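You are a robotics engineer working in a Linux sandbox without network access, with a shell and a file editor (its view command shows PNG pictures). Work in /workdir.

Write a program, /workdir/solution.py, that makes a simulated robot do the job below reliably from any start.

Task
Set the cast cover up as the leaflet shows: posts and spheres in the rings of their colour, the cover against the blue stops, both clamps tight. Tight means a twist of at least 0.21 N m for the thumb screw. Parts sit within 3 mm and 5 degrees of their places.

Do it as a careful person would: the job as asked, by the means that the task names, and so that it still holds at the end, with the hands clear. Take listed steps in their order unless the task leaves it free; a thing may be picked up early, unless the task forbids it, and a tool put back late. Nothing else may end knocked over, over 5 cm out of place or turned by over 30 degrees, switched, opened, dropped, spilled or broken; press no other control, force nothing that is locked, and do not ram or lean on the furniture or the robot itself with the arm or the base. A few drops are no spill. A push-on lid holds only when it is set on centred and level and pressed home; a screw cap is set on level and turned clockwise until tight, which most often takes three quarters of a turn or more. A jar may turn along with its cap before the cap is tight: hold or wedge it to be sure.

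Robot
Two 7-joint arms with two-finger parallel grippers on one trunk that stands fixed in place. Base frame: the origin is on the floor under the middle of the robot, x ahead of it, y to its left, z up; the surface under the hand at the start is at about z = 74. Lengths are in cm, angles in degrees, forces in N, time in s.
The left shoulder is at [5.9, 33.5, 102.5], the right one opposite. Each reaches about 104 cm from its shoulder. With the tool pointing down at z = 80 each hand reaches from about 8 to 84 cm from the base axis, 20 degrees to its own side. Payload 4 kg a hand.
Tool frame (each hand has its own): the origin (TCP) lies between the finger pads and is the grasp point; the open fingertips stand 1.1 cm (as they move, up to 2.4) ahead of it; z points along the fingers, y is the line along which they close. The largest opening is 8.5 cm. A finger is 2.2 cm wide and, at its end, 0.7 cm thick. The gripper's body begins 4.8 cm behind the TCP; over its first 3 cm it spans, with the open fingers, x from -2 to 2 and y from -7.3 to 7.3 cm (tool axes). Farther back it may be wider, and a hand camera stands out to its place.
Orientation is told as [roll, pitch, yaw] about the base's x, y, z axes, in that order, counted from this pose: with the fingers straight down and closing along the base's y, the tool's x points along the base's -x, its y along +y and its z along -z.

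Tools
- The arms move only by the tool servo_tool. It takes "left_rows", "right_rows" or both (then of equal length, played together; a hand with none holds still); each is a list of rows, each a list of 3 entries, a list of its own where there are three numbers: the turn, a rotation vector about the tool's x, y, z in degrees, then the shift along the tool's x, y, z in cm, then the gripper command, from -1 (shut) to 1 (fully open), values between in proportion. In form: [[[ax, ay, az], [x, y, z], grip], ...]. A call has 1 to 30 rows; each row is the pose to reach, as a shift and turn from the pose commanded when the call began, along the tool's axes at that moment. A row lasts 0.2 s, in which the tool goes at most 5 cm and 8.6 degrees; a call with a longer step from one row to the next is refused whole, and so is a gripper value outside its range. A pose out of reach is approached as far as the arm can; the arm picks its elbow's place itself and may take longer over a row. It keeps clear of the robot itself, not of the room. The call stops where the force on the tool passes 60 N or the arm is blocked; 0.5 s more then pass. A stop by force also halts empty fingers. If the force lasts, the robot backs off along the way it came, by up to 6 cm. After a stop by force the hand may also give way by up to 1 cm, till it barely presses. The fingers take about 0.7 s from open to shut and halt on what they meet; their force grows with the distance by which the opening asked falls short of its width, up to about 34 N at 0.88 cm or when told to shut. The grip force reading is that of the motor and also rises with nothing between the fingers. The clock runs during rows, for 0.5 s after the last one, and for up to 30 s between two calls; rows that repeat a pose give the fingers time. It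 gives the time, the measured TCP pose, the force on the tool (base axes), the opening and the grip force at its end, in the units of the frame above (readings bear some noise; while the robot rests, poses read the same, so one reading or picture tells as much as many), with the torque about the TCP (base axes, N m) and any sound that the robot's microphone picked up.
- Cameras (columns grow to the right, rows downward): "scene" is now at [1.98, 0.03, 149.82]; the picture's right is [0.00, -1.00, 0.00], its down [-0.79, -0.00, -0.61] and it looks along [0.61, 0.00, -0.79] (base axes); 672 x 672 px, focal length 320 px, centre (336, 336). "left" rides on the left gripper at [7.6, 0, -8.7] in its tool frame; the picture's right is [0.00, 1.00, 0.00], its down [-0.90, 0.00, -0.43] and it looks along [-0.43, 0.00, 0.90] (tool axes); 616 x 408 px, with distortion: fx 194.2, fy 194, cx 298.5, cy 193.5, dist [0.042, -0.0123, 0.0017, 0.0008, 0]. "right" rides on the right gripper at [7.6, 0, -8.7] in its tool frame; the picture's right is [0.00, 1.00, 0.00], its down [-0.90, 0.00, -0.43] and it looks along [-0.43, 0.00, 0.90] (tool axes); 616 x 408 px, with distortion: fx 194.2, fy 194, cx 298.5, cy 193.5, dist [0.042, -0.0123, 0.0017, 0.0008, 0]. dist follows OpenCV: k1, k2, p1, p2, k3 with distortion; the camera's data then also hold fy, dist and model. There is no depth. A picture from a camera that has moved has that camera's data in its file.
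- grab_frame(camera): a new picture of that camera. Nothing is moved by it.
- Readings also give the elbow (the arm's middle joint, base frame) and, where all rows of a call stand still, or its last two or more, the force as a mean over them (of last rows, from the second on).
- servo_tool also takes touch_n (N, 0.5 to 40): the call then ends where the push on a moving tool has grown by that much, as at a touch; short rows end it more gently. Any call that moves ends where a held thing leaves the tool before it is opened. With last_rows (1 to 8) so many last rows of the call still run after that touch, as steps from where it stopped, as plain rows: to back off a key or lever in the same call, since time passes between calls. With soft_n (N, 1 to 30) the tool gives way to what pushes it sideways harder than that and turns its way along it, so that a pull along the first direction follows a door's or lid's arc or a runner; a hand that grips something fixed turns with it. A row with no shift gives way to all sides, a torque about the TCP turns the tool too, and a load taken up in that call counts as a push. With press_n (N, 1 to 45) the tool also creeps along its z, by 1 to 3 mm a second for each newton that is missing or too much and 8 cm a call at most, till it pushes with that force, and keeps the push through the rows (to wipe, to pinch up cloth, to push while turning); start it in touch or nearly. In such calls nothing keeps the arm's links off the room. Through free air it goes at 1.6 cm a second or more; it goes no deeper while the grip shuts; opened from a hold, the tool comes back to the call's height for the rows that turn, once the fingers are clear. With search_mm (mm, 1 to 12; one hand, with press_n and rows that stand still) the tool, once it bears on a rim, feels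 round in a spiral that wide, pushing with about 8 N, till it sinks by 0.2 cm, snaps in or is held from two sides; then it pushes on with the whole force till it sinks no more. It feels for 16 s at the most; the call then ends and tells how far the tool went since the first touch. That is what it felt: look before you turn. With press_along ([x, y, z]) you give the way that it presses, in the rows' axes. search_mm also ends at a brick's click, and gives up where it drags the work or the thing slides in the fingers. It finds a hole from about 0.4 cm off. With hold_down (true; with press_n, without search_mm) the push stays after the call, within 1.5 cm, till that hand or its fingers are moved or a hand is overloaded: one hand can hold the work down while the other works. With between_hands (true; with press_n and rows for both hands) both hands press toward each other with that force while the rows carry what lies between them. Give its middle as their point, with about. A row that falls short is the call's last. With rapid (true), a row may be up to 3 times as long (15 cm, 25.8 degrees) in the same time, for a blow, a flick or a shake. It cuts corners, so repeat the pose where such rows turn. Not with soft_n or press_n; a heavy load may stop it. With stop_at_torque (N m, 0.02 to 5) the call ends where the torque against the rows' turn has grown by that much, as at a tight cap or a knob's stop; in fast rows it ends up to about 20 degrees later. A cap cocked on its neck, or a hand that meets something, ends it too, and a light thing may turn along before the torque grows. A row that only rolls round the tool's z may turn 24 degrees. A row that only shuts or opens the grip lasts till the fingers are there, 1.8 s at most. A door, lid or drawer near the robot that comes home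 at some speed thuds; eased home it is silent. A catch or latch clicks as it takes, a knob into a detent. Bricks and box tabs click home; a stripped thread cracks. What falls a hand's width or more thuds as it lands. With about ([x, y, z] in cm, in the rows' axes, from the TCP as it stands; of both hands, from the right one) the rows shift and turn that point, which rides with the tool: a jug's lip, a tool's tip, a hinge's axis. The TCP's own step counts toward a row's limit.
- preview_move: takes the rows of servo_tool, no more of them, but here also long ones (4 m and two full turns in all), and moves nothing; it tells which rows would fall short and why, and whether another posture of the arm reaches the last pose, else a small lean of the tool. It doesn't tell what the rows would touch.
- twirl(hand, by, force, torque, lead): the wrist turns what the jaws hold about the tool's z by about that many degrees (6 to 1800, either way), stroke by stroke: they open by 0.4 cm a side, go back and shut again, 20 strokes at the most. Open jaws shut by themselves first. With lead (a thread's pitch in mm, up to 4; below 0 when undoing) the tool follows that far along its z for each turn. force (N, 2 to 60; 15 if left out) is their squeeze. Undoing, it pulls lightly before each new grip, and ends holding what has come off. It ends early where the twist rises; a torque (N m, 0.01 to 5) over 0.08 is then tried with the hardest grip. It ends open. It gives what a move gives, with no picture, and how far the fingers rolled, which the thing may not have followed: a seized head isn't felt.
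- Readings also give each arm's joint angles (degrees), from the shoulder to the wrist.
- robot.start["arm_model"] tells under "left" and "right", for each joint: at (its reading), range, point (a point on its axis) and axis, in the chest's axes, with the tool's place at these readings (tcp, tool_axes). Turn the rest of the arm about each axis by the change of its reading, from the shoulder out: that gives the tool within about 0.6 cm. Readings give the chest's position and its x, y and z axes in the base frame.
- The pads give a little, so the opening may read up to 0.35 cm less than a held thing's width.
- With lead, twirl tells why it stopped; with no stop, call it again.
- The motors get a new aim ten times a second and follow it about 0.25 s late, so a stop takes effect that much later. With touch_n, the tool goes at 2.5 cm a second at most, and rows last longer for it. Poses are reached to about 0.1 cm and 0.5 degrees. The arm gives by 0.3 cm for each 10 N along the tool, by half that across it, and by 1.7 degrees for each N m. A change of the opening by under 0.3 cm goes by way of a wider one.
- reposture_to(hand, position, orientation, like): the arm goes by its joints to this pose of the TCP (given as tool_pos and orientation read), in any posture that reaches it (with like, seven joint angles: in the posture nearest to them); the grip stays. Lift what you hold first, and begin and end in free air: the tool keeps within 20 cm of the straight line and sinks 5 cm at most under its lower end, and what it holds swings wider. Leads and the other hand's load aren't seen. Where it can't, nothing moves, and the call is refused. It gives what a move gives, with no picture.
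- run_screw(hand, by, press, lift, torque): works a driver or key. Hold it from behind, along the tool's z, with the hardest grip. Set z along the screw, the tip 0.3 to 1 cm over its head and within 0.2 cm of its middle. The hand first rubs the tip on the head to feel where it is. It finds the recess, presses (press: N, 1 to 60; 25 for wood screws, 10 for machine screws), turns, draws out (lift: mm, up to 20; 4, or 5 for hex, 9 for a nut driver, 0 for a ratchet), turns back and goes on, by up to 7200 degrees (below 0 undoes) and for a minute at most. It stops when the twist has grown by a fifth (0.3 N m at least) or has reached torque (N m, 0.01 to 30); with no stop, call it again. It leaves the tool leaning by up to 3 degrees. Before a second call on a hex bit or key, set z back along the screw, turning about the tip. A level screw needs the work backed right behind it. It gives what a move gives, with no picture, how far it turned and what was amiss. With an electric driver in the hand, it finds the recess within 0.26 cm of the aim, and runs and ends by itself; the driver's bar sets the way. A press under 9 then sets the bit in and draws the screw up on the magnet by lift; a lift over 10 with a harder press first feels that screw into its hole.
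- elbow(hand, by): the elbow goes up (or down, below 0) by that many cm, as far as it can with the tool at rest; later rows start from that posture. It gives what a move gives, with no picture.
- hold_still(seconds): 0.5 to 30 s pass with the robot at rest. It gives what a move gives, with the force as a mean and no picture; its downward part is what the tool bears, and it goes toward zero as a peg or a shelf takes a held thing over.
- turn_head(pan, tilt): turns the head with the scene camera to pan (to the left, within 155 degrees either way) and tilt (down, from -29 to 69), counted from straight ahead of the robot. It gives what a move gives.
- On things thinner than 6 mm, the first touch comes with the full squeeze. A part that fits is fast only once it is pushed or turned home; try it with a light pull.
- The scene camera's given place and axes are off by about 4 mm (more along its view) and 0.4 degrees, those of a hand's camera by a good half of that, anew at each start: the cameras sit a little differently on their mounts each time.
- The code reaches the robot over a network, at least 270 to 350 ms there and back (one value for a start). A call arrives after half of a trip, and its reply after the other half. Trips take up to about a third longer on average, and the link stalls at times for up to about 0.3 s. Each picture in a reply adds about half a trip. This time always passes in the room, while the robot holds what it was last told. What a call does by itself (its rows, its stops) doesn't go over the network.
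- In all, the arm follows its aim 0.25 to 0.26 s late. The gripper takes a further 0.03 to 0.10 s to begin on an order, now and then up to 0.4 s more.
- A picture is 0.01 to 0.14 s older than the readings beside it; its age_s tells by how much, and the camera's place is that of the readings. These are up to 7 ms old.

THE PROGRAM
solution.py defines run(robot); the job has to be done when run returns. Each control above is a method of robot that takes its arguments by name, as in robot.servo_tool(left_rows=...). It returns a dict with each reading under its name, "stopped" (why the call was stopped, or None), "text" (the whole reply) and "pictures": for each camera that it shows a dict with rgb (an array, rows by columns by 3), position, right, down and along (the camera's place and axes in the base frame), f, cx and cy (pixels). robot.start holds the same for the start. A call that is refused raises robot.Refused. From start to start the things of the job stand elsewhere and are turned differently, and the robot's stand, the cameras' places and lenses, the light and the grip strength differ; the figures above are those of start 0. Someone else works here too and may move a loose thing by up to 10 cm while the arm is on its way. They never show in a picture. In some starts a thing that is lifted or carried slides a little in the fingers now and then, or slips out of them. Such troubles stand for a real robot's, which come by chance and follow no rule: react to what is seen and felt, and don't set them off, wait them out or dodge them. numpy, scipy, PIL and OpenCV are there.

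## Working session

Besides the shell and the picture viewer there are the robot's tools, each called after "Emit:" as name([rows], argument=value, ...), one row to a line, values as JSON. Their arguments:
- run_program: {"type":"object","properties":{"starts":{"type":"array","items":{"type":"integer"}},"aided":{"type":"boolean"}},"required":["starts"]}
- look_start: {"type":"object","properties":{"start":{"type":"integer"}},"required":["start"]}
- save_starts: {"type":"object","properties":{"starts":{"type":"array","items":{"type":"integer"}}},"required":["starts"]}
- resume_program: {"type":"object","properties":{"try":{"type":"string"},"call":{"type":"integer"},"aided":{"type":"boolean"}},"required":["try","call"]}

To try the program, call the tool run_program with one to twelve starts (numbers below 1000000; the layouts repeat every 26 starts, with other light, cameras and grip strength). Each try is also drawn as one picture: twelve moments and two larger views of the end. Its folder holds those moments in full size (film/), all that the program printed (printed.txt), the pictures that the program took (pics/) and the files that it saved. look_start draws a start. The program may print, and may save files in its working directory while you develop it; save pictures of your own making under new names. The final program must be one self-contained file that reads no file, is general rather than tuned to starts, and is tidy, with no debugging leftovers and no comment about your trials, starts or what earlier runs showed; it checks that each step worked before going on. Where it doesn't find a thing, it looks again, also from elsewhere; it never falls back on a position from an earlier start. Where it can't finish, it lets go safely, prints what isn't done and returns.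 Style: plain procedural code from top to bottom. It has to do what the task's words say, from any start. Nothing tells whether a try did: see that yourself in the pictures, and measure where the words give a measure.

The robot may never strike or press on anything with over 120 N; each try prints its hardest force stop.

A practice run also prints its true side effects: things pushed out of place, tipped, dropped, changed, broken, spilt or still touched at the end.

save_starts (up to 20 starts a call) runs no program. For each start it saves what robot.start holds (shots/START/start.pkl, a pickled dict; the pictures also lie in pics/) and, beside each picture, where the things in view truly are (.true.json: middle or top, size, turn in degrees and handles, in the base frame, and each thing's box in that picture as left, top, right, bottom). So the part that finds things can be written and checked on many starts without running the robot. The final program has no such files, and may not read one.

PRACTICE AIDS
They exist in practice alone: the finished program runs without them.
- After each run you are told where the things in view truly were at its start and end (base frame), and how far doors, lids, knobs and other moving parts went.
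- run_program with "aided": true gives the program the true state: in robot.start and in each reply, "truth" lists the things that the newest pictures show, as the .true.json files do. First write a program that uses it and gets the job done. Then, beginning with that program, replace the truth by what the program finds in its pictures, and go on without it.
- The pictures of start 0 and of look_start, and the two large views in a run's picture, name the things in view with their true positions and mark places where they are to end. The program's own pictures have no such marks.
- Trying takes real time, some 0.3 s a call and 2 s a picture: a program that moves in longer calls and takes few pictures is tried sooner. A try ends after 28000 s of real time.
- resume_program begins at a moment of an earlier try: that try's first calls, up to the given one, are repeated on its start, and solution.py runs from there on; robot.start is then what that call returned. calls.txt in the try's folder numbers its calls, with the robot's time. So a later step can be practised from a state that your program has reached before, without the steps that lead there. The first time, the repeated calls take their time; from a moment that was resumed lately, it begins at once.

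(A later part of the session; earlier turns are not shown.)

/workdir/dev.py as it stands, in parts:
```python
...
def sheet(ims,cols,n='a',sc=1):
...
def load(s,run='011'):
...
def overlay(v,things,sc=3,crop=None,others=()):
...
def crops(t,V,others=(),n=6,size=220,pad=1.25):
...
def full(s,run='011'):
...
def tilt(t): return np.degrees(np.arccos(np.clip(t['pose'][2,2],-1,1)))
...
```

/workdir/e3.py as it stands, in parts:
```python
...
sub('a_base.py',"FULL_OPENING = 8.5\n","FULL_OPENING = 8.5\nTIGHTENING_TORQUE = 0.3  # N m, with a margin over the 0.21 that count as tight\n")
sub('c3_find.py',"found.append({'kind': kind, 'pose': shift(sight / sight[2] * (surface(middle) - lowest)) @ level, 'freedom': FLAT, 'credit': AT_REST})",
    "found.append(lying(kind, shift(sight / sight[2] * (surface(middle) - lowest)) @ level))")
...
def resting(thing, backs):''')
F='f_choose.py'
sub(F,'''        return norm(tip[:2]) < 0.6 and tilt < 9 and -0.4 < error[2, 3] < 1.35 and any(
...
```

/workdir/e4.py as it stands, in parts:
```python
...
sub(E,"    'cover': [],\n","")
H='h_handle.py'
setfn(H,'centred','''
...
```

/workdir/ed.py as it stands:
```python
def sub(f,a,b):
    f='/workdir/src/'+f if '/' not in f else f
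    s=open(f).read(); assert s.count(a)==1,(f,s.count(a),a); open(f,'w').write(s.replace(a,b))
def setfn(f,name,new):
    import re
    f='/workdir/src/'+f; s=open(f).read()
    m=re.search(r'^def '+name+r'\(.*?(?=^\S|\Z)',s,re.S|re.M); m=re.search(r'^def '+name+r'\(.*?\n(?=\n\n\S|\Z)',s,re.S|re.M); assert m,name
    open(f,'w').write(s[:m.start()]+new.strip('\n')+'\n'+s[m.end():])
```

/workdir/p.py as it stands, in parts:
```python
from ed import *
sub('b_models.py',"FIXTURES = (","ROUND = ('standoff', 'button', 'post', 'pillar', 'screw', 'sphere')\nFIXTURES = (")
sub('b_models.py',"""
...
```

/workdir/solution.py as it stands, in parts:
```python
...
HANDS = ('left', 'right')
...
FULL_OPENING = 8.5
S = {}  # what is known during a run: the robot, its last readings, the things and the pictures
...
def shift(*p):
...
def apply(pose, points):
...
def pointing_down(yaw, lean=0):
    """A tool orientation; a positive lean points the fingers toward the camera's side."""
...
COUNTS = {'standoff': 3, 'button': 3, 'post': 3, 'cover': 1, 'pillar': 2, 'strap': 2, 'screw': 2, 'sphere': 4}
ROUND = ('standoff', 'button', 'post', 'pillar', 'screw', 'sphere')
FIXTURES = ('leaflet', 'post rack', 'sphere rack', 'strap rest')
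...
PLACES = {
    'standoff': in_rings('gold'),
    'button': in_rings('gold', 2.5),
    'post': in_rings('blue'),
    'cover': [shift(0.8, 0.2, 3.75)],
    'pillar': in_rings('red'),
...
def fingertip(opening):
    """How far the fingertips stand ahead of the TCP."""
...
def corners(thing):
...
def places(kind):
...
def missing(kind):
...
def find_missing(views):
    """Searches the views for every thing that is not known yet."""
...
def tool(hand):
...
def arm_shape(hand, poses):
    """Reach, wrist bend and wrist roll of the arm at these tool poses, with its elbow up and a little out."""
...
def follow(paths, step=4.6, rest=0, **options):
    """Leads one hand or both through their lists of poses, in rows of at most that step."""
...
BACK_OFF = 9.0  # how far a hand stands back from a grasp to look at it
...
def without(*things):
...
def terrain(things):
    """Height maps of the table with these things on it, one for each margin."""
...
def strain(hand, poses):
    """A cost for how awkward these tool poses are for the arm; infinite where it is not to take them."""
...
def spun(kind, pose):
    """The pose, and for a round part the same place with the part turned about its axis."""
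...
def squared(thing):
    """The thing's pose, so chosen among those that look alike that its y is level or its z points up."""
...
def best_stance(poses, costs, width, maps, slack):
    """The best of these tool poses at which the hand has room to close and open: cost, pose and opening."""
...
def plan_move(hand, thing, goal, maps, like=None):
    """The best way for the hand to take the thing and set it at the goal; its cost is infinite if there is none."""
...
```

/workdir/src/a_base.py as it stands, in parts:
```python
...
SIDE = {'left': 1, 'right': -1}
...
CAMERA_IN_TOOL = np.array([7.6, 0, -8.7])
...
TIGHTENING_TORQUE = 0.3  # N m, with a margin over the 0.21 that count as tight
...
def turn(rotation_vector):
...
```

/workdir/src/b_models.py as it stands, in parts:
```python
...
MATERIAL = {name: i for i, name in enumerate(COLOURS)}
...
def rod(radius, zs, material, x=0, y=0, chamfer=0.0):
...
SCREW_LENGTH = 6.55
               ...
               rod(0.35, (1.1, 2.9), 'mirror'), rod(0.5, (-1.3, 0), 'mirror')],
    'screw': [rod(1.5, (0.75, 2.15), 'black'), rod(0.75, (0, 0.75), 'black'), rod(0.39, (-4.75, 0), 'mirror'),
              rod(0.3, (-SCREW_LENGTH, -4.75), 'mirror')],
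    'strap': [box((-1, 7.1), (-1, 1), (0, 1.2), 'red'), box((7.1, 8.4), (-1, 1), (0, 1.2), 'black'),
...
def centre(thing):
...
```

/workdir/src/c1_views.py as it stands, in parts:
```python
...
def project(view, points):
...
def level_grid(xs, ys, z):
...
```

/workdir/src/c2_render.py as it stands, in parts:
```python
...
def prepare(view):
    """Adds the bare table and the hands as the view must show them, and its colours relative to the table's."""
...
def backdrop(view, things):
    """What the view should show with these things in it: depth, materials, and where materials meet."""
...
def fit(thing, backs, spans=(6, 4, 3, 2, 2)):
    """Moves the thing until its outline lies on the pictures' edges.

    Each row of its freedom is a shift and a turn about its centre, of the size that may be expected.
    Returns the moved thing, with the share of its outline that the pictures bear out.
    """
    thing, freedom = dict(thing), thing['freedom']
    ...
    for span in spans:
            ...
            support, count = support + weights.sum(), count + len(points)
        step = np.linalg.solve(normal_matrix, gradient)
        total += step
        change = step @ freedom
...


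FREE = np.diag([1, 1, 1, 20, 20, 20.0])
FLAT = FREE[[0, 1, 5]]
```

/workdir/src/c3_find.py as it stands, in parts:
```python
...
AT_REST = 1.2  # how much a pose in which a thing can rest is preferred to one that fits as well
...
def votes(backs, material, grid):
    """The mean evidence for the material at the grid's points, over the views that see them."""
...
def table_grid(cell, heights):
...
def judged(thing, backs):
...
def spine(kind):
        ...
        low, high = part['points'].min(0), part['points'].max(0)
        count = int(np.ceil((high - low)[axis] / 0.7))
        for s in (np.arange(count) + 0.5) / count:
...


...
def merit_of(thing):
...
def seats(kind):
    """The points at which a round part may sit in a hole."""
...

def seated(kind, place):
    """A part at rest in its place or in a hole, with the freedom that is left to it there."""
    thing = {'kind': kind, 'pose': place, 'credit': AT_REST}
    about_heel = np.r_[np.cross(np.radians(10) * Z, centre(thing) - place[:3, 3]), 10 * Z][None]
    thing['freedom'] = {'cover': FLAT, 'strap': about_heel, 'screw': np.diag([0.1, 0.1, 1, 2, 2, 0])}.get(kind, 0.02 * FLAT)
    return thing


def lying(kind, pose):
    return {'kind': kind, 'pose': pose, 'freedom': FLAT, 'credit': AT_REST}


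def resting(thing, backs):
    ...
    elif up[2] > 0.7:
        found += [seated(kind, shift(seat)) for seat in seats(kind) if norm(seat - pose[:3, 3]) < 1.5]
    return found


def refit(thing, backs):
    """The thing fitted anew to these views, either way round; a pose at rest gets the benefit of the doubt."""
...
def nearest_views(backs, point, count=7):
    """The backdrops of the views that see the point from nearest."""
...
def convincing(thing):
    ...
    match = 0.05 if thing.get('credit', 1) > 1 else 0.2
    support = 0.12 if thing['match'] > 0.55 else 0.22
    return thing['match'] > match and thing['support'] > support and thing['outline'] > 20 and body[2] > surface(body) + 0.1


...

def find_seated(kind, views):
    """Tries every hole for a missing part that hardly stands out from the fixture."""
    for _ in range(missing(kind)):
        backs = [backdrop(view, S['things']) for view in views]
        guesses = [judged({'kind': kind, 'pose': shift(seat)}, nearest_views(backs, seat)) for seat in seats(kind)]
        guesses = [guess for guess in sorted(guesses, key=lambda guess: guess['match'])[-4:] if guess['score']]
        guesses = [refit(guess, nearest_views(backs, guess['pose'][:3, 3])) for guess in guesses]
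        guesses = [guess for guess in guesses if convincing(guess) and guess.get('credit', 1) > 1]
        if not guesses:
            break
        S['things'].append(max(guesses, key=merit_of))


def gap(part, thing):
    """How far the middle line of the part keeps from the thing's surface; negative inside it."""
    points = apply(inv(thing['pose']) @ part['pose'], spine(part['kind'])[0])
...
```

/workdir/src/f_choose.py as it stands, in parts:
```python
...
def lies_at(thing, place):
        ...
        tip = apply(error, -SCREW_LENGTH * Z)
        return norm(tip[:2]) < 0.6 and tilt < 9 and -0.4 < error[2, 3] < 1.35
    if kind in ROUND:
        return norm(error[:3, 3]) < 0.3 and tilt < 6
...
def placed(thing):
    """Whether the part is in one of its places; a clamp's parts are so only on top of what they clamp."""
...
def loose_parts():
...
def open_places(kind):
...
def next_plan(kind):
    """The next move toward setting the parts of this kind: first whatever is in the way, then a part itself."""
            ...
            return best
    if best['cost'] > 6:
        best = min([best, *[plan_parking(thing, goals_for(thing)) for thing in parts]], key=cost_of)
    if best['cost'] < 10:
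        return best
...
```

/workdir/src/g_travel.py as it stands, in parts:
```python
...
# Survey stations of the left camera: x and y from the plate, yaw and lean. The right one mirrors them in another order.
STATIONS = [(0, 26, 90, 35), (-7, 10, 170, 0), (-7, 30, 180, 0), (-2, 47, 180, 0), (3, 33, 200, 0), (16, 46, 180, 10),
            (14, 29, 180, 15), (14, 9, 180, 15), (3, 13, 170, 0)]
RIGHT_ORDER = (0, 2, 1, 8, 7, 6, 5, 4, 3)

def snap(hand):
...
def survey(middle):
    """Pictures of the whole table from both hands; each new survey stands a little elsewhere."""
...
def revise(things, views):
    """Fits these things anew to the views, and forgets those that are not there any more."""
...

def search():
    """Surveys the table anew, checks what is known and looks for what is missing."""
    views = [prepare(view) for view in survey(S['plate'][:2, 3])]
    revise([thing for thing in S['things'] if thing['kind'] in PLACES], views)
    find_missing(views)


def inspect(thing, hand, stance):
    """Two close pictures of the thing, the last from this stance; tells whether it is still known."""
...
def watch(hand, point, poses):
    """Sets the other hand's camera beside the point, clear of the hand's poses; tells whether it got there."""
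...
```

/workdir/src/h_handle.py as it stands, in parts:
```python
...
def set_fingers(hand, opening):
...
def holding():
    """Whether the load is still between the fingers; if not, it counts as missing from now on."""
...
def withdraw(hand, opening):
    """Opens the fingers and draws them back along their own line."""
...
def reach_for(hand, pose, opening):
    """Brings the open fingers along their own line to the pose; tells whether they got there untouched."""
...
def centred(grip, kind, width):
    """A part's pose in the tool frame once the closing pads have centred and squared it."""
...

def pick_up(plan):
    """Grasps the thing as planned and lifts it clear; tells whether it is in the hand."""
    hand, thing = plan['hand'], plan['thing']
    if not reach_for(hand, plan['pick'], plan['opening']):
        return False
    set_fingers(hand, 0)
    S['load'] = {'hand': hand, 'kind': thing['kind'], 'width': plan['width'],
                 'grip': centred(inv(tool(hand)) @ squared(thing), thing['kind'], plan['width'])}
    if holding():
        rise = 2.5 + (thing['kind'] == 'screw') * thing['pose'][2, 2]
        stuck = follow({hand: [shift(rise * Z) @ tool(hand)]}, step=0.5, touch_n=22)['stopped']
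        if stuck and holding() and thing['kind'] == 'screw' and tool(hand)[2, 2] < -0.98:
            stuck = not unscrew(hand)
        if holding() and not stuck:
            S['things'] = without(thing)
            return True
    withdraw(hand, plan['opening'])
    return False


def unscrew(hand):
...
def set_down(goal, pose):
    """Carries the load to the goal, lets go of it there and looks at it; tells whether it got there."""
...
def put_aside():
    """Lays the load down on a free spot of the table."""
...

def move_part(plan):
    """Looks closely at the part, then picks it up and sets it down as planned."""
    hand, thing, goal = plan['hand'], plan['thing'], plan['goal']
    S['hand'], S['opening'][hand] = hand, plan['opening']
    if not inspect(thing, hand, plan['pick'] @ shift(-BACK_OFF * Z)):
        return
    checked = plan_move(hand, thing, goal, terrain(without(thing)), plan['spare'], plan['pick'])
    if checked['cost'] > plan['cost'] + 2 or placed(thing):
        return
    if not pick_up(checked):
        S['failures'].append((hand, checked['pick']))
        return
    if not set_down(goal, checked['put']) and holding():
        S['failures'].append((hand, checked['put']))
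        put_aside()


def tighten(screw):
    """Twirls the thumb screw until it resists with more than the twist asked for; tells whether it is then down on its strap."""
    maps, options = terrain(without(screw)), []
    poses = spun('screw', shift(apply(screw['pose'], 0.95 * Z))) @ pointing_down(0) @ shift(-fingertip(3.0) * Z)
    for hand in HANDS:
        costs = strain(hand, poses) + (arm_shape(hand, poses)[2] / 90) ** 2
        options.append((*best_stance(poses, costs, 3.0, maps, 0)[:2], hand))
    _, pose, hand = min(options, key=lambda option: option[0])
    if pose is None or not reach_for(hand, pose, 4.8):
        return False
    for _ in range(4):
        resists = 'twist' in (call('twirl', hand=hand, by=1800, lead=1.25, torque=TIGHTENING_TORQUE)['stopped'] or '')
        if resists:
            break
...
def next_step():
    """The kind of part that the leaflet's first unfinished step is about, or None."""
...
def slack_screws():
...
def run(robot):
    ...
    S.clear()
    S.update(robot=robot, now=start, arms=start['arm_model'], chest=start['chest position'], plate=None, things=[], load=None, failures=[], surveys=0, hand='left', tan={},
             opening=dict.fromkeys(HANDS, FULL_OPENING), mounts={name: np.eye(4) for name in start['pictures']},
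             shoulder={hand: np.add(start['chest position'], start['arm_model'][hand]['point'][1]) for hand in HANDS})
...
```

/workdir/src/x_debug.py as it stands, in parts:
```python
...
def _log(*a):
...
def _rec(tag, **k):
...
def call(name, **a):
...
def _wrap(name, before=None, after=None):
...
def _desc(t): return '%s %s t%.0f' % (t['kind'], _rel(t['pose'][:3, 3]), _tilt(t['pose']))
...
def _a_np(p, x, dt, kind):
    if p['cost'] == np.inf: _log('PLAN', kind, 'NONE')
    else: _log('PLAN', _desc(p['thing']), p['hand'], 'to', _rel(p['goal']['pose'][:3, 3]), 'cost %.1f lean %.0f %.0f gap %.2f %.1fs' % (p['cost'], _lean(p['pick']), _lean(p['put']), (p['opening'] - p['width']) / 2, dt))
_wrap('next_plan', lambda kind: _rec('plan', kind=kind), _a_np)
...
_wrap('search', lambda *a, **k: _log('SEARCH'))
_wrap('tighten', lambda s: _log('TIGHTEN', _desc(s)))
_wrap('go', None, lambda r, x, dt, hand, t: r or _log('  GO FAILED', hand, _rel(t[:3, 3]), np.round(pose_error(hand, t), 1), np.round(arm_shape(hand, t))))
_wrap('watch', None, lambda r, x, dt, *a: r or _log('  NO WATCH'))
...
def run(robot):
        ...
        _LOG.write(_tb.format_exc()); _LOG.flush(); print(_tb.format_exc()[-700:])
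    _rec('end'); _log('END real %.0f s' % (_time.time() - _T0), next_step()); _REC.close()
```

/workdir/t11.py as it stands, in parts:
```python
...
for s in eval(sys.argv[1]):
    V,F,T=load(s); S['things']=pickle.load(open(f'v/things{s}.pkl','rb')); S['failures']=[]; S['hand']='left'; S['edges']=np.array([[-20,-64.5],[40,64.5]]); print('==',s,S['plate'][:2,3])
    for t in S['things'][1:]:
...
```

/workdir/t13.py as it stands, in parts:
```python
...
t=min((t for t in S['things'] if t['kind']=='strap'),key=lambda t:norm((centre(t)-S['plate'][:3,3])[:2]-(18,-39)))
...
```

```bash
cd /workdir; cat > e5.py <<'EOF'
from ed import *
H='h_handle.py'
sub('c2_render.py','''        step = np.linalg.solve(normal_matrix, gradient)
''','''        below = corners(thing)[corners(thing)[:, 2] < S['table'] - 0.02]
        lifts = (freedom[:, None, :3] + np.cross(np.radians(freedom[:, None, 3:]), below - middle))[..., 2]
        firmness = 3e4 / (len(below) + 1)
        step = np.linalg.solve(normal_matrix + firmness * lifts @ lifts.T, gradient + firmness * lifts @ (S['table'] - below[:, 2]))
''')
sub('c2_render.py','"""Moves the thing until its outline lies on the pictures\' edges.','"""Moves the thing until its outline lies on the pictures\' edges, keeping it out of the table.')
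setfn(H,'pick_up','''
def pick_up(plan):
    """Grasps the thing as planned and lifts it clear; tells whether it is in the hand."""
    hand, thing = plan['hand'], plan['thing']
    if not reach_for(hand, plan['pick'], plan['opening']):
        return False
    set_fingers(hand, 0)
    S['things'] = without(thing)
    S['load'] = {'hand': hand, 'kind': thing['kind'], 'width': plan['width'],
                 'grip': centred(inv(tool(hand)) @ squared(thing), thing['kind'], plan['width'])}
    rise = 2.5 + (thing['kind'] == 'screw') * thing['pose'][2, 2]
    stuck = holding() and follow({hand: [shift(rise * Z) @ tool(hand)]}, step=0.5, touch_n=22)['stopped']
    if holding() and not stuck:
        return True
    withdraw(hand, max(plan['opening'], min(S['now'][hand + '_width'] + 0.5, FULL_OPENING)))
    if stuck and thing['kind'] == 'screw' and thing['pose'][2, 2] > 0.98:
        S['things'].append(thing)
        turn_screw(thing, by=-1800, lead=-1.25)
    return False
''')
setfn(H,'unscrew','''
def turn_screw(screw, **twirl):
    """Twirls an upright thumb screw by its knob until the robot stops; returns the hand, and why it stopped."""
    maps, options = terrain(without(screw)), []
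    poses = spun('screw', shift(apply(screw['pose'], 0.95 * Z))) @ pointing_down(0) @ shift(-fingertip(3.0) * Z)
    for hand in HANDS:
        costs = strain(hand, poses) + (arm_shape(hand, poses)[2] / 90) ** 2
        options.append((*best_stance(poses, costs, 3.0, maps, 0)[:2], hand))
    _, pose, hand = min(options, key=lambda option: option[0])
    if pose is None or not reach_for(hand, pose, 4.8):
        return hand, ''
    for _ in range(4):
        stopped = call('twirl', hand=hand, **twirl)['stopped']
        if stopped or S['now'][hand + '_width'] < 3.2:
            break
    withdraw(hand, 4.8)
    return hand, stopped or ''
''')
setfn(H,'move_part','''
def move_part(plan):
    """Looks closely at the part, then picks it up and sets it down as planned; tells whether nothing went amiss."""
    hand, thing, goal = plan['hand'], plan['thing'], plan['goal']
    S['hand'], S['opening'][hand] = hand, plan['opening']
    if not inspect(thing, hand, plan['pick'] @ shift(-BACK_OFF * Z)):
        return True
    checked = plan_move(hand, thing, goal, terrain(without(thing)), plan['spare'], plan['pick'])
    if checked['cost'] > plan['cost'] + 2 + S['idle'] or placed(thing):
        return True
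    if not pick_up(checked):
        S['failures'].append((hand, checked['pick']))
        return False
    if set_down(goal, checked['put']):
        return True
    if holding():
        S['failures'].append((hand, checked['put']))
        put_aside()
    return False
''')
setfn(H,'tighten','''
def tighten(screw):
    """Turns the thumb screw in; tells whether it resists with the twist asked for and is seen down on its strap."""
    hand, stopped = turn_screw(screw, by=1800, lead=1.25, torque=TIGHTENING_TORQUE)
    place = min(places('screw'), key=lambda place: norm(place - screw['pose']))
    if 'twist' in stopped:
        screw.update(seated('screw', shift(0.3 * Z) @ place))
        watched = watch(hand, place[:3, 3], [tool(hand)])
        revise([screw], [prepare(snap(camera)) for camera in (HANDS if watched else [hand])])
    screw['tight'] = 'twist' in stopped and screw['pose'][2, 3] - place[2, 3] < 0.45
    screw['faults'] = screw.get('faults', 0) + (not screw['tight'])
    return screw['tight']
''')
setfn(H,'work','''
def count_lost():
    return sum(map(missing, (*COUNTS, *FIXTURES)))


def count_done():
    return sum(placed(thing) + thing.get('tight', False) for thing in S['things'])


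def advance(kind):
    """Makes one move on this step; tells whether nothing went amiss."""
    if not open_places(kind):
        return tighten(slack_screws()[0])
    plan = next_plan(kind)
    return plan['cost'] < np.inf and move_part(plan)


def work():
    """Goes from move to move, with a new survey whenever something is amiss and as the last check."""
    if count_lost():
        search()
    for _ in range(90):
        kind, lost, done = next_step(), count_lost(), count_done()
        smooth = kind is not None and advance(kind)
        S['idle'] = 0 if count_done() > done else S['idle'] + 1
        if not smooth or count_lost() > lost:
            search()
            if next_step() is None or S['idle'] > 12:
                return
''')
sub(H,"surveys=0, hand='left', tan={},\n             opening","surveys=0, idle=0, hand='left', tan={},\n             opening")
sub(H,"chest=start['chest position'], plate=None, things=[], load=None, failures=[], surveys","chest=start['chest position'],\n             plate=None, things=[], load=None, failures=[], surveys")
F='f_choose.py'
sub(F,"and -0.4 < error[2, 3] < 1.35\n","and -0.4 < error[2, 3] < 1.35 and thing.get('faults', 0) < 2\n")
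sub(F,"if best['cost'] > 6:","if best['cost'] > 6 + S['idle']:")
sub(F,"if best['cost'] < 10:","if best['cost'] < 10 + S['idle']:")
setfn('g_travel.py','search','''
def search():
    """Surveys the table anew, checks the parts that the cover doesn't hide and looks for what is missing."""
    views = [prepare(view) for view in survey(S['plate'][:2, 3])]
    hidden = () if open_places('cover') else ('standoff', 'button')
    revise([thing for thing in S['things'] if thing['kind'] in PLACES and thing['kind'] not in hidden], views)
    find_missing(views)
''')
sub('x_debug.py',"lambda r, x, dt, hand, t: r or","lambda r, x, dt, hand, t, **k: r or")
sub('x_debug.py',"_wrap('tighten', lambda s: _log('TIGHTEN', _desc(s)))","_wrap('tighten', lambda s: _log('TIGHTEN', _desc(s)), lambda r, x, dt, s: _log('  tight', r, _desc(s)))\n_wrap('turn_screw', None, lambda r, x, dt, s, **k: _log('  twirled', k, r))\n_wrap('unwind', lambda h: _log('  unwind', h))")
sub('x_debug.py',"'cost %.1f lean","'SPARE' * p['spare'], 'cost %.1f lean")
sub('x_debug.py',"_log('PLAN', kind, 'NONE')","_log('PLAN', kind, 'NONE', [_desc(t) for t in loose_parts() if t['kind'] == kind])")
sub('x_debug.py',"_rec('end');","[_log('  final', _desc(t), placed(t), t.get('tight', '')) for t in S['things'] if t['kind'] in PLACES and (t['kind'] not in ROUND or t['kind'] == 'screw' or not placed(t))]; _rec('end');")
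EOF
python e5.py; sed -i "s/S\['failures'\]=\[\];/S['failures']=[]; S['idle']=0;/" t11.py t13.py; ./mk.sh; python -m pyflakes solution.py 2>/dev/null | head; export OMP_NUM_THREADS=1; (timeout 560 python t2.py "[1,8]" > v/o1.txt 2>&1 &  timeout 560 python t2.py "[0,6]" > v/o2.txt 2>&1; wait); cat v/o1.txt v/o2.txt
```

```text
1923 solution.py
1 [-20.  -64.5  40.   64.5] 81 s
8 [-20.  -64.5  42.5  64.5] 101 s
  post        [ 6.63 42.25  3.19] t180 m0.67 s0.60 n66 [0.14 0.28 0.09] 0 BAD
  missing {'screw': 1}
0 [-20.  -64.5  40.   64.5] 111 s
  button      [  7.99 -31.     1.56] t90 m0.58 s0.16 n101 
  MISSED rest button [-18.77  21.05   1.  ] 180
6 [-20.  -64.5  39.   64.5] 95 s
  standoff    [ 8.8  46.36  1.91] t180 m0.67 s0.60 n37 [-0.17  0.67  0.01] 0 BAD
  sphere      [  5.28 -30.24   1.51] t73 m0.80 s0.28 n457 [ 0.21 -0.14 -0.39] 63 BAD
```

```bash
cd /workdir; cat > t14.py <<'EOF'
from dev import *
ims=[]
for s,p in eval(sys.argv[1]):
    V,F,T=full(s); S['things']=pickle.load(open(f'v/things{s}.pkl','rb'))
    c=np.array([*S['plate'][:2,3],74])+p
    print(s,[(x['name'],(np.array(x['centre'])-[*S['plate'][:2,3],74]).round(1),x['tilt']) for x in T if x['name']=='thumb screw'],[(t['kind'],(centre(t)-S['plate'][:3,3]).round(1)) for t in S['things'] if t['kind']=='screw'])
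    bs=nearest_views([backdrop(v,S['things']) for v in V],c); row=[]
    near=[t for t in S['things'][1:] if norm(centre(t)-c)<5]
    for b in bs:
        v=b['view']; m=project(v,c); h=5*194/max((c-v['pose'][:3,3])@v['pose'][:3,2],5)
        row.append(cv2.resize(overlay(v,near,120/h,(m[0]-h,m[1]-h,m[0]+h,m[1]+h),S['things']),(240,240)))
    while len(row)<7: row.append(row[0]*0)
    ims+=row
sheet(ims,7)
EOF
export OMP_NUM_THREADS=1; python t14.py "[(8,(6.6,42,3)),(6,(8.8,46,2)),(0,(-18.8,21,1)),(0,(8,-31,1.5)),(6,(5.2,-30.2,1.5)),(8,(0,-8,6))]"
```

```text
8 [] [('screw', array([ 24.5, -20.8,  -0.5]))]
6 [] [('screw', array([ 16. , -11.8,  -0.5])), ('screw', array([  3.4, -17.8,  -0.5]))]
0 [] [('screw', array([ 24.7, -34.6,  -0.5])), ('screw', array([ 17.7, -29.5,  -0.2]))]
0 [] [('screw', array([ 24.7, -34.6,  -0.5])), ('screw', array([ 17.7, -29.5,  -0.2]))]
6 [] [('screw', array([ 16. , -11.8,  -0.5])), ('screw', array([  3.4, -17.8,  -0.5]))]
8 [] [('screw', array([ 24.5, -20.8,  -0.5]))]
```

View /workdir/v/a.png

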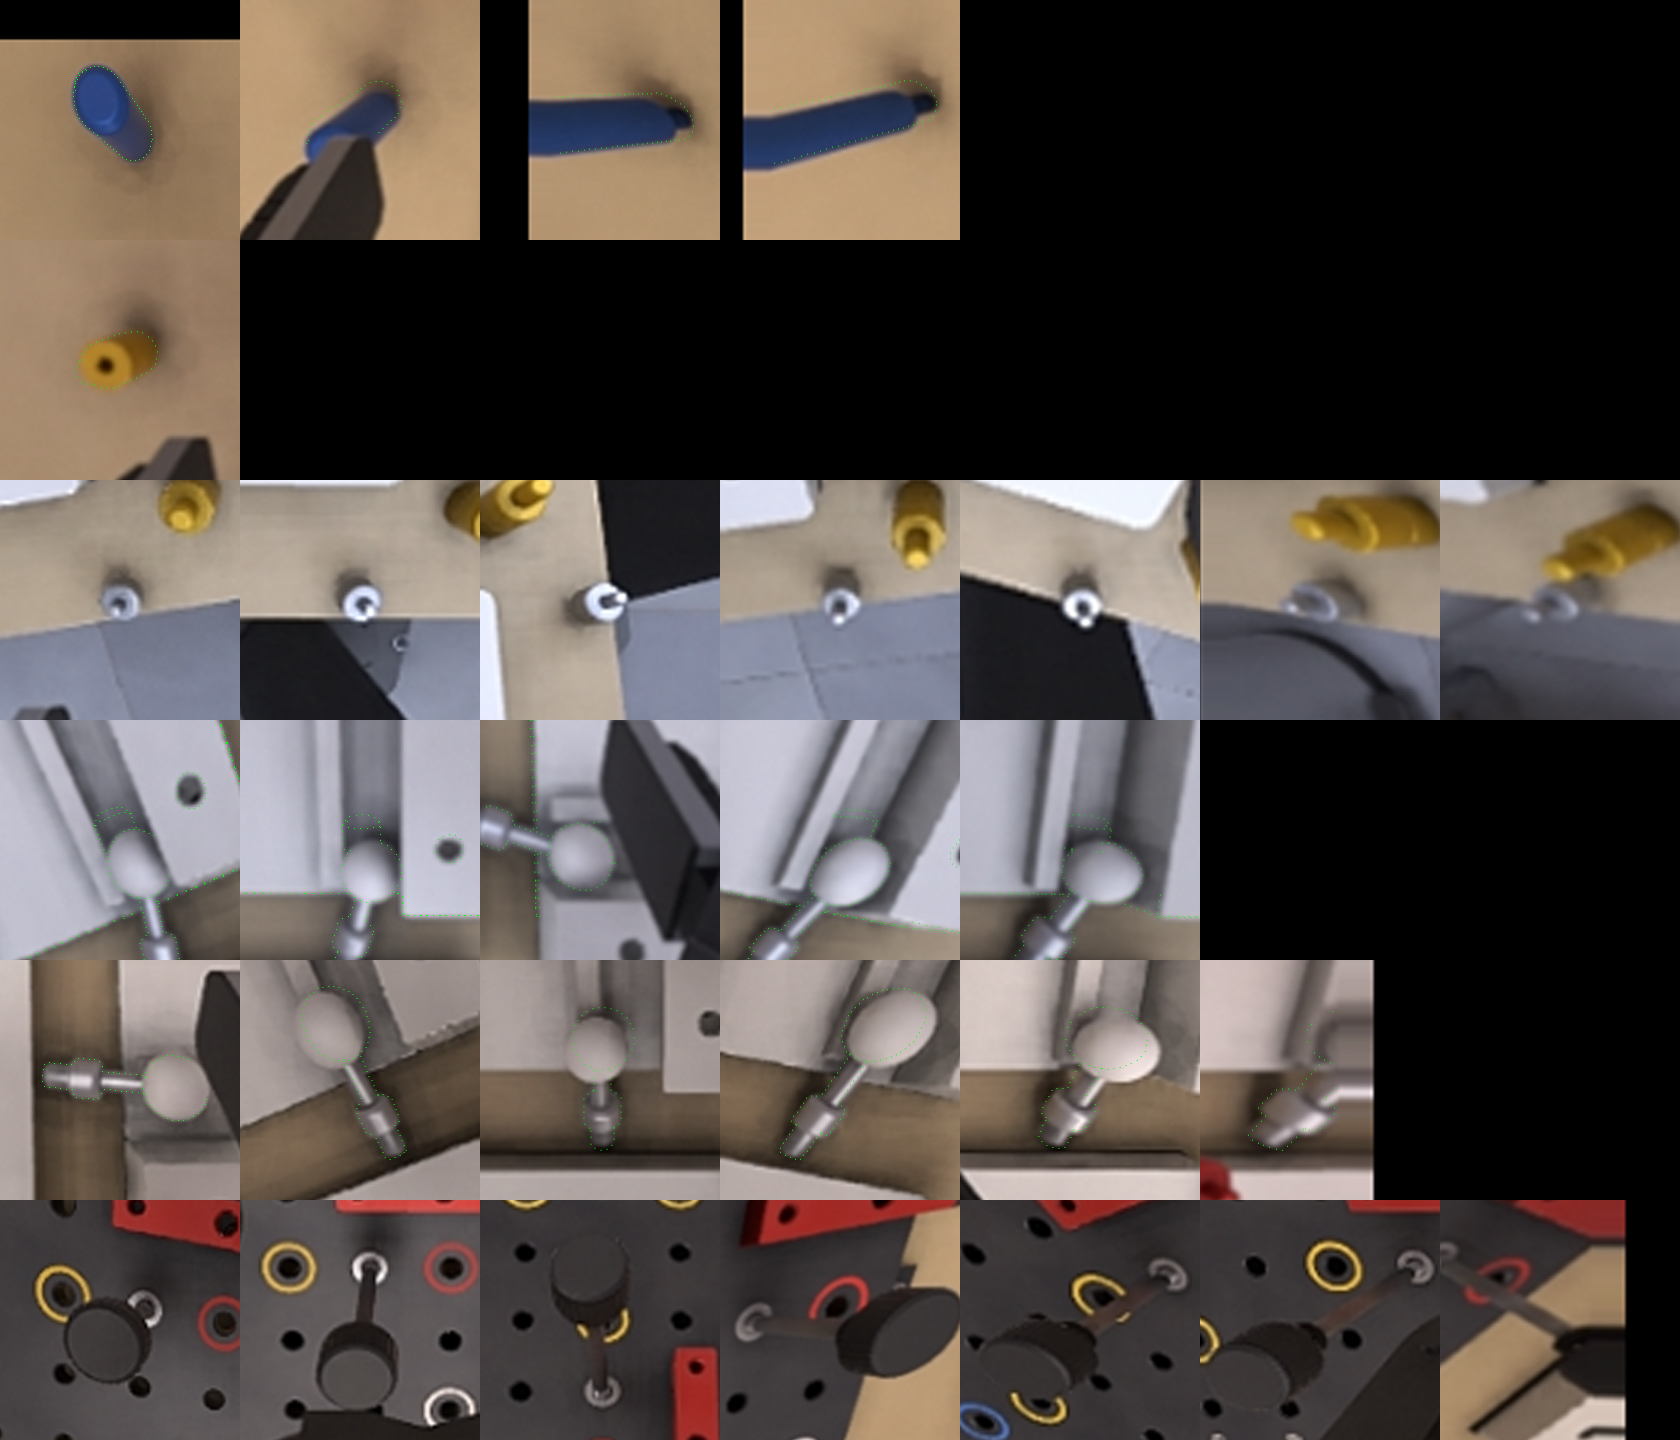

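```bash
cd /workdir; cat > t15.py <<'EOF'
from dev import *
def d(t): return '%s %s t%.0f score %.2f m%.2f s%.2f n%d sunk %s cr %s merit %.2f conv %s'%(t['kind'],t['pose'][:3,3]-S['plate'][:3,3],tilt(t),t['score'],t['match'],t.get('support',0),t.get('outline',0),t['sunk'],t.get('credit'),merit_of(t),'support' in t and convincing(t))
V,F,T=full(8); S['things']=pickle.load(open('v/things8.pkl','rb'))
backs=[backdrop(v,S['things']) for v in V]
G=[judged({'kind':'screw','pose':shift(seat)},nearest_views(backs,seat)) for seat in seats('screw')]
for g in sorted(G,key=lambda g:-g['match'])[:5]: print(d(g))
seat=apply(S['plate'],[0,-8,5.75]); nb=nearest_views(backs,seat)
for z in (0,0.4,0.8):
    g=judged({'kind':'screw','pose':shift(seat+z*Z)},nb); print('true',d(g)); print('  refit',d(refit(g,nb))); print('  seated',d(judged(fit(seated('screw',g['pose']),nb),nb)))
b=nb[0]; v=b['view']
for b in nb[:4]:
    v=b['view']; c,r=project(v,seat+2.1*Z).round().astype(int); c2,r2=project(v,apply(S['plate'],[-2,2,0])).round().astype(int); print(v['colour'][r,c], v['colour'][min(r2,407),min(c2,615)])
V,F,T=full(0); S['things']=pickle.load(open('v/things0.pkl','rb'))
ghost=[t for t in S['things'] if t['kind']=='button']
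for g in ghost: print(d(g))
S['things']=without(ghost[-1])
backs=[backdrop(v,S['things']) for v in V]
p=np.array([*S['plate'][:2,3],74])+(-18.77,21.05,1.25); nb=nearest_views(backs,p)
g=judged({'kind':'button','pose':shift(p)@turn(Y*180)},nb); print('true',d(g)); print(' refit',d(refit(g,nb)))
grid=table_grid(0.5,np.arange(0.4,11,0.6)); st=gaussian_filter(votes(backs,MATERIAL['steel'],grid),0.8,mode='nearest')
print('true strength',st[norm(grid-p,axis=-1)<1].max())
for _ in range(14):
    cell=np.unravel_index(st.argmax(),st.shape); print('%.2f'%st[cell],grid[cell]-S['plate'][:3,3]); st[norm((grid-grid[cell])*(1,1,.5),axis=-1)<1.6]=0
# coverage
g=level_grid(np.arange(-18,34,4.),np.arange(0,62,4.),-0.6); P=apply(S['plate'],g)
backs=[backdrop(v,[]) for v in V]
cnt=np.array([[len([b for b in nearest_views(backs,p,99) if norm(b['view']['pose'][:3,3]-p)<45]) for p in row] for row in P]); print(np.c_[g[:,0,0],cnt].astype(int)[::-1])
EOF
export OMP_NUM_THREADS=1; python t15.py
```

```text
screw [-0.   -8.    5.75] t0 score -7.66 m-0.11 s0.00 n0 sunk False cr None merit -0.77 conv False
screw [ -0.01 -12.     5.75] t0 score -14.34 m-0.32 s0.00 n0 sunk False cr None merit -1.43 conv False
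screw [-0.   -4.    5.75] t0 score -37.25 m-0.45 s0.00 n0 sunk False cr None merit -3.72 conv False
screw [4.   4.   5.75] t0 score -42.16 m-0.49 s0.00 n0 sunk False cr None merit -4.22 conv False
screw [ 0.01 12.    5.75] t0 score -20.00 m-0.51 s0.00 n0 sunk False cr None merit -2.00 conv False
true screw [-0.   -8.    5.75] t0 score -7.66 m-0.11 s0.00 n0 sunk False cr None merit -0.77 conv False
  refit screw [-0.34 -8.01  5.15] t6 score 5.46 m0.09 s0.23 n448 sunk True cr None merit 0.90 conv False
  seated screw [-0.34 -8.07  5.14] t4 score 5.85 m0.09 s0.24 n456 sunk False cr 1.2 merit 2.38 conv True
true screw [-0.   -8.    6.15] t0 score -13.39 m-0.19 s0.00 n0 sunk False cr None merit -1.34 conv False
  refit screw [-0.2  -8.06  5.4 ] t2 score 0.87 m0.01 s0.13 n474 sunk False cr 1.2 merit 0.24 conv False
  seated screw [-0.21 -8.09  6.19] t4 score -11.67 m-0.17 s0.11 n518 sunk False cr 1.2 merit -2.90 conv False
true screw [-0.   -8.    6.55] t0 score -17.03 m-0.24 s0.00 n0 sunk False cr None merit -1.70 conv False
  refit screw [-0.2  -8.06  5.4 ] t2 score 0.87 m0.01 s0.13 n474 sunk False cr 1.2 merit 0.24 conv False
  seated screw [-0.18 -8.01  6.58] t2 score -15.84 m-0.23 s0.11 n557 sunk False cr 1.2 merit -3.96 conv False
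[-0.74 -0.02  0.02] [-0.74 -0.04  0.02]
[-0.88 -0.03  0.02] [-0.88 -0.04  0.02]
[-0.87 -0.03  0.02] [-0.49 -0.05  0.02]
[-0.81 -0.04  0.02] [-0.86 -0.03  0.02]
button [15.35  2.3  -0.8 ] t90 score 22.11 m0.88 s0.35 n287 sunk False cr 1.2 merit 11.98 conv True
button [ 2.66 31.71 -0.75] t0 score 14.70 m0.80 s0.45 n279 sunk False cr 1.2 merit 9.66 conv True
button [  7.79 -31.    -0.1 ] t90 score 5.47 m0.58 s0.16 n101 sunk False cr 1.2 merit 1.73 conv True
true button [-18.77  21.05  -0.41] t180 score 11.25 m0.51 s0.00 n0 sunk False cr None merit 1.13 conv False
 refit button [-19.37  21.56  -0.8 ] t90 score 11.01 m0.50 s0.21 n265 sunk False cr 1.2 merit 4.04 conv False
true strength 0.43165472
0.50 [  8.49 -31.5   -0.6 ]
0.43 [-18.99  21.01  -1.2 ]
0.18 [  6.99 -31.    -1.2 ]
0.17 [ 0.51 29.    0.6 ]
0.17 [ -9. -12.   0.]
0.15 [15.01 28.   -0.6 ]
0.14 [ 11.99 -30.5   -1.2 ]
0.13 [  9.99 -30.5   -0.6 ]
0.11 [ 15.49 -27.    -1.2 ]
0.09 [-20.5   -2.99   1.2 ]
0.09 [-22.     4.01   1.2 ]
0.09 [-20.5    3.01   2.4 ]
0.09 [-22.     0.01  -1.2 ]
0.09 [-22.01 -27.49  -1.2 ]
[[ 30   4   3   4   4   4   4   3   3   3   3   2   1   1   1   1   1]
 [ 26   6   4   4   4   4   4   4   3   3   2   2   1   1   1   1   1]
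 [ 22   6   5   4   4   4   4   4   3   2   2   2   2   1   1   1   1]
 [ 18   6   5   5   5   5   4   4   3   2   2   2   2   1   1   1   1]
 [ 14   6   7   6   5   5   5   5   4   3   3   3   2   1   1   1   1]
 [ 10   8   7   7   6   6   6   6   4   4   4   4   3   1   1   1   1]
 [  6   9   8   8   7   7   5   5   5   5   4   4   3   3   2   1   1]
 [  2   8   7   8   7   7   4   5   6   6   5   5   3   2   2   2   2]
 [ -2  11   8   8   7   7   8   6   6   6   5   6   4   3   2   2   2]
 [ -6   8   8   8   7   7   6   5   5   5   4   4   4   3   2   2   2]
 [-10   8   8   8   7   6   6   5   4   4   4   4   4   2   2   2   2]
 [-14   8   7   7   6   6   6   5   4   3   4   4   4   2   2   2   2]
 [-18   8   6   6   6   7   6   6   4   3   3   2   2   2   2   2   2]]
```

```bash
cd /workdir; cat > e6.py <<'EOF'
from ed import *
C='c3_find.py'
sub('b_models.py',"""    'screw': [rod(1.5, (0.75, 2.15), 'black'), rod(0.75, (0, 0.75), 'black'), rod(0.39, (-4.75, 0), 'mirror'),
              rod(0.3, (-SCREW_LENGTH, -4.75), 'mirror')],""","""    'screw': [rod(1.5, (0.75, 2.15), 'black'), rod(1.4, (2.1, 2.16), 'plate'), rod(0.75, (0, 0.75), 'black'),
              rod(0.39, (-4.75, 0), 'mirror'), rod(0.3, (-SCREW_LENGTH, -4.75), 'mirror')],""")
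sub(C,"count = int(np.ceil((high - low)[axis] / 0.7))","count = int(np.ceil((high - low)[axis] / 0.7 - 0.1))")
setfn(C,'seated','''
def seated(kind, place):
    """A part at rest in its place or in a hole, with the freedom that is left to it there."""
    thing = {'kind': kind, 'pose': place, 'credit': AT_REST, 'freedom': FLAT if kind == 'cover' else 0.02 * FLAT}
    if kind in ('strap', 'screw'):
        pivot, turns = (np.zeros(3), [10 * Z]) if kind == 'strap' else (-SCREW_LENGTH * Z, [2 * X, 2 * Y])
        thing['freedom'] = np.array([np.r_[np.cross(np.radians(w), centre(thing) - apply(place, pivot)), w] for w in turns])
    if kind == 'screw':
        thing['freedom'] = np.r_[thing['freedom'], FREE[[2]], 0.05 * FREE[:2]]
    return thing
''')
sub(C,"""        found += [seated(kind, shift(seat)) for seat in seats(kind) if norm(seat - pose[:3, 3]) < 1.5]
""","""        near = [seat for seat in seats(kind) if norm(seat - pose[:3, 3]) < 1.5]
        found += [seated(kind, shift(*seat[:2], (pose[2, 3] if kind == 'screw' else seat[2]))) for seat in near]
""")
setfn(C,'find_seated','''
def find_seated(kind, views):
    """Tries every hole for a missing part that hardly stands out from the fixture."""
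    for _ in range(missing(kind)):
        backs = [backdrop(view, S['things']) for view in views]
        guesses = [judged(seated(kind, shift(seat)), nearest_views(backs, seat)) for seat in seats(kind)]
        found = []
        for guess in sorted((guess for guess in guesses if guess['score']), key=lambda guess: guess['match'])[-4:]:
            near = nearest_views(backs, guess['pose'][:3, 3])
            found += [judged(fit(guess, near), near), refit(guess, near)]
        found = [guess for guess in found if convincing(guess) and guess.get('credit', 1) > 1]
        if not found:
            break
        S['things'].append(max(found, key=merit_of))
''')
sub(C,"support = 0.12 if thing['match'] > 0.55 else 0.22","support = 0.12 if thing['match'] > 0.45 else 0.22")
sub('g_travel.py',"""STATIONS = [(0, 26, 90, 35), (-7, 10, 170, 0), (-7, 30, 180, 0), (-2, 47, 180, 0), (3, 33, 200, 0), (16, 46, 180, 10),
            (14, 29, 180, 15), (14, 9, 180, 15), (3, 13, 170, 0)]
RIGHT_ORDER = (0, 2, 1, 8, 7, 6, 5, 4, 3)""","""STATIONS = [(8, 53, 90, 12), (0, 26, 90, 35), (-7, 10, 170, 0), (-7, 30, 180, 0), (-2, 47, 180, 0), (3, 33, 200, 0),
            (16, 46, 180, 10), (14, 29, 180, 15), (14, 9, 180, 15), (3, 13, 170, 0)]
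RIGHT_ORDER = (0, 1, 3, 2, 9, 8, 7, 6, 5, 4)""")
EOF
python e6.py; cat > t15.py <<'EOF'
from dev import *
def d(t): return '%s %s t%.0f score %.2f m%.2f s%.2f n%d sunk %s cr %s merit %.2f conv %s'%(t['kind'],t['pose'][:3,3]-S['plate'][:3,3],tilt(t),t['score'],t['match'],t.get('support',0),t.get('outline',0),t['sunk'],t.get('credit'),merit_of(t),'support' in t and convincing(t))
V,F,T=full(8); S['things']=pickle.load(open('v/things8.pkl','rb')); S['failures']=[]
for px,py in (47,6),(62,6),(62,-9),(47,-9):
    for h in HANDS:
        for ox,oy in (0,0),(4,4):
            x,y,yaw,lean=STATIONS[0]; P=shift(px+x+ox,py+SIDE[h]*(y+oy),100)@pointing_down(SIDE[h]*yaw,lean)@shift(-CAMERA_IN_TOOL); print(px,py,h,P[:3,3],np.round(arm_shape(h,P)))
find_seated('screw',V); print(d(S['things'][-1]))
S['things']=S['things'][:-1]
backs=[backdrop(v,S['things']) for v in V]
G=[judged(seated('screw',shift(seat)),nearest_views(backs,seat)) for seat in seats('screw')]
for g in sorted(G,key=lambda g:-g['match'])[:5]:
    nb=nearest_views(backs,g['pose'][:3,3]); print(d(judged(fit(g,nb),nb))); print('    ',d(refit(g,nb)))
V,F,T=full(0); S['things']=pickle.load(open('v/things0.pkl','rb'))
ghost=[t for t in S['things'] if t['kind']=='button']
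S['things']=without(ghost[-1])
backs=[backdrop(v,S['things']) for v in V]
p=np.array([*S['plate'][:2,3],74])+(-18.77,21.05,1.25); nb=nearest_views(backs,p)
g=judged(fit(lying('button',shift(p)@turn(Y*180)),nb),nb); print('true',d(g)); h=refit(g,nb); print(' refit',d(h))
sheet(crops(g,V,S['things'],7,240,1.6)+crops(h,V,S['things'],7,240,1.6),7)
EOF
export OMP_NUM_THREADS=1; python t15.py
```

```text
47 6 left [55.   64.63 89.91] [ 64.  80. 115.]
47 6 left [59.   68.63 89.91] [ 70.  91. 119.]
47 6 right [ 55.   -52.63  89.91] [  58.   70. -103.]
47 6 right [ 59.   -56.63  89.91] [  63.   77. -107.]
62 6 left [70.   64.63 89.91] [ 76. 109. 117.]
62 6 left [74.   68.63 89.91] [ 82. 109. 118.]
62 6 right [ 70.   -52.63  89.91] [  71.   93. -105.]
62 6 right [ 74.   -56.63  89.91] [  76.  108. -110.]
62 -9 left [70.   49.63 89.91] [ 70.  89. 101.]
62 -9 left [74.   53.63 89.91] [ 75. 108. 108.]
62 -9 right [ 70.   -67.63  89.91] [  78.  109. -119.]
62 -9 right [ 74.   -71.63  89.91] [  83.  109. -120.]
47 -9 left [55.   49.63 89.91] [ 57.  67. 100.]
47 -9 left [59.   53.63 89.91] [ 62.  74. 104.]
47 -9 right [ 55.   -67.63  89.91] [  66.   84. -118.]
47 -9 right [ 59.   -71.63  89.91] [  72.   97. -123.]
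screw [-0.33 -8.02  4.95] t3 score 14.89 m0.35 s0.26 n665 sunk False cr 1.2 merit 6.36 conv True
screw [-0.32 -8.09  5.28] t3 score 11.47 m0.26 s0.17 n683 sunk False cr 1.2 merit 3.75 conv False
     screw [-0.33 -8.02  4.95] t3 score 14.89 m0.35 s0.26 n665 sunk False cr 1.2 merit 6.36 conv True
screw [ 0.04 -4.19  5.85] t2 score -26.12 m-0.44 s0.08 n833 sunk False cr 1.2 merit -5.70 conv False
     screw [-0.06 -4.04  8.7 ] t177 score -29.97 m-0.47 s0.05 n655 sunk False cr None merit -4.40 conv False
screw [ -0.   -11.94   5.73] t1 score -14.72 m-0.46 s0.07 n509 sunk False cr 1.2 merit -3.00 conv False
     screw [  0.04 -12.13   5.83] t5 score -14.58 m-0.44 s0.08 n516 sunk True cr None merit -1.28 conv False
screw [-0.09 12.01  5.58] t1 score -11.15 m-0.46 s0.06 n453 sunk False cr 1.2 merit -2.15 conv False
     screw [-0.05 12.01  5.6 ] t2 score -11.19 m-0.46 s0.06 n452 sunk False cr None merit -1.82 conv False
screw [3.94 4.1  5.85] t1 score -28.68 m-0.48 s0.06 n949 sunk False cr 1.2 merit -5.39 conv False
     screw [3.93 4.08 5.86] t2 score -28.35 m-0.48 s0.06 n949 sunk False cr None merit -4.54 conv False
true button [-18.84  21.07  -0.41] t180 score 11.39 m0.51 s0.21 n244 sunk False cr 1.2 merit 4.21 conv True
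 refit button [-19.38  21.59  -0.8 ] t90 score 10.83 m0.49 s0.20 n265 sunk False cr 1.2 merit 3.94 conv True
```

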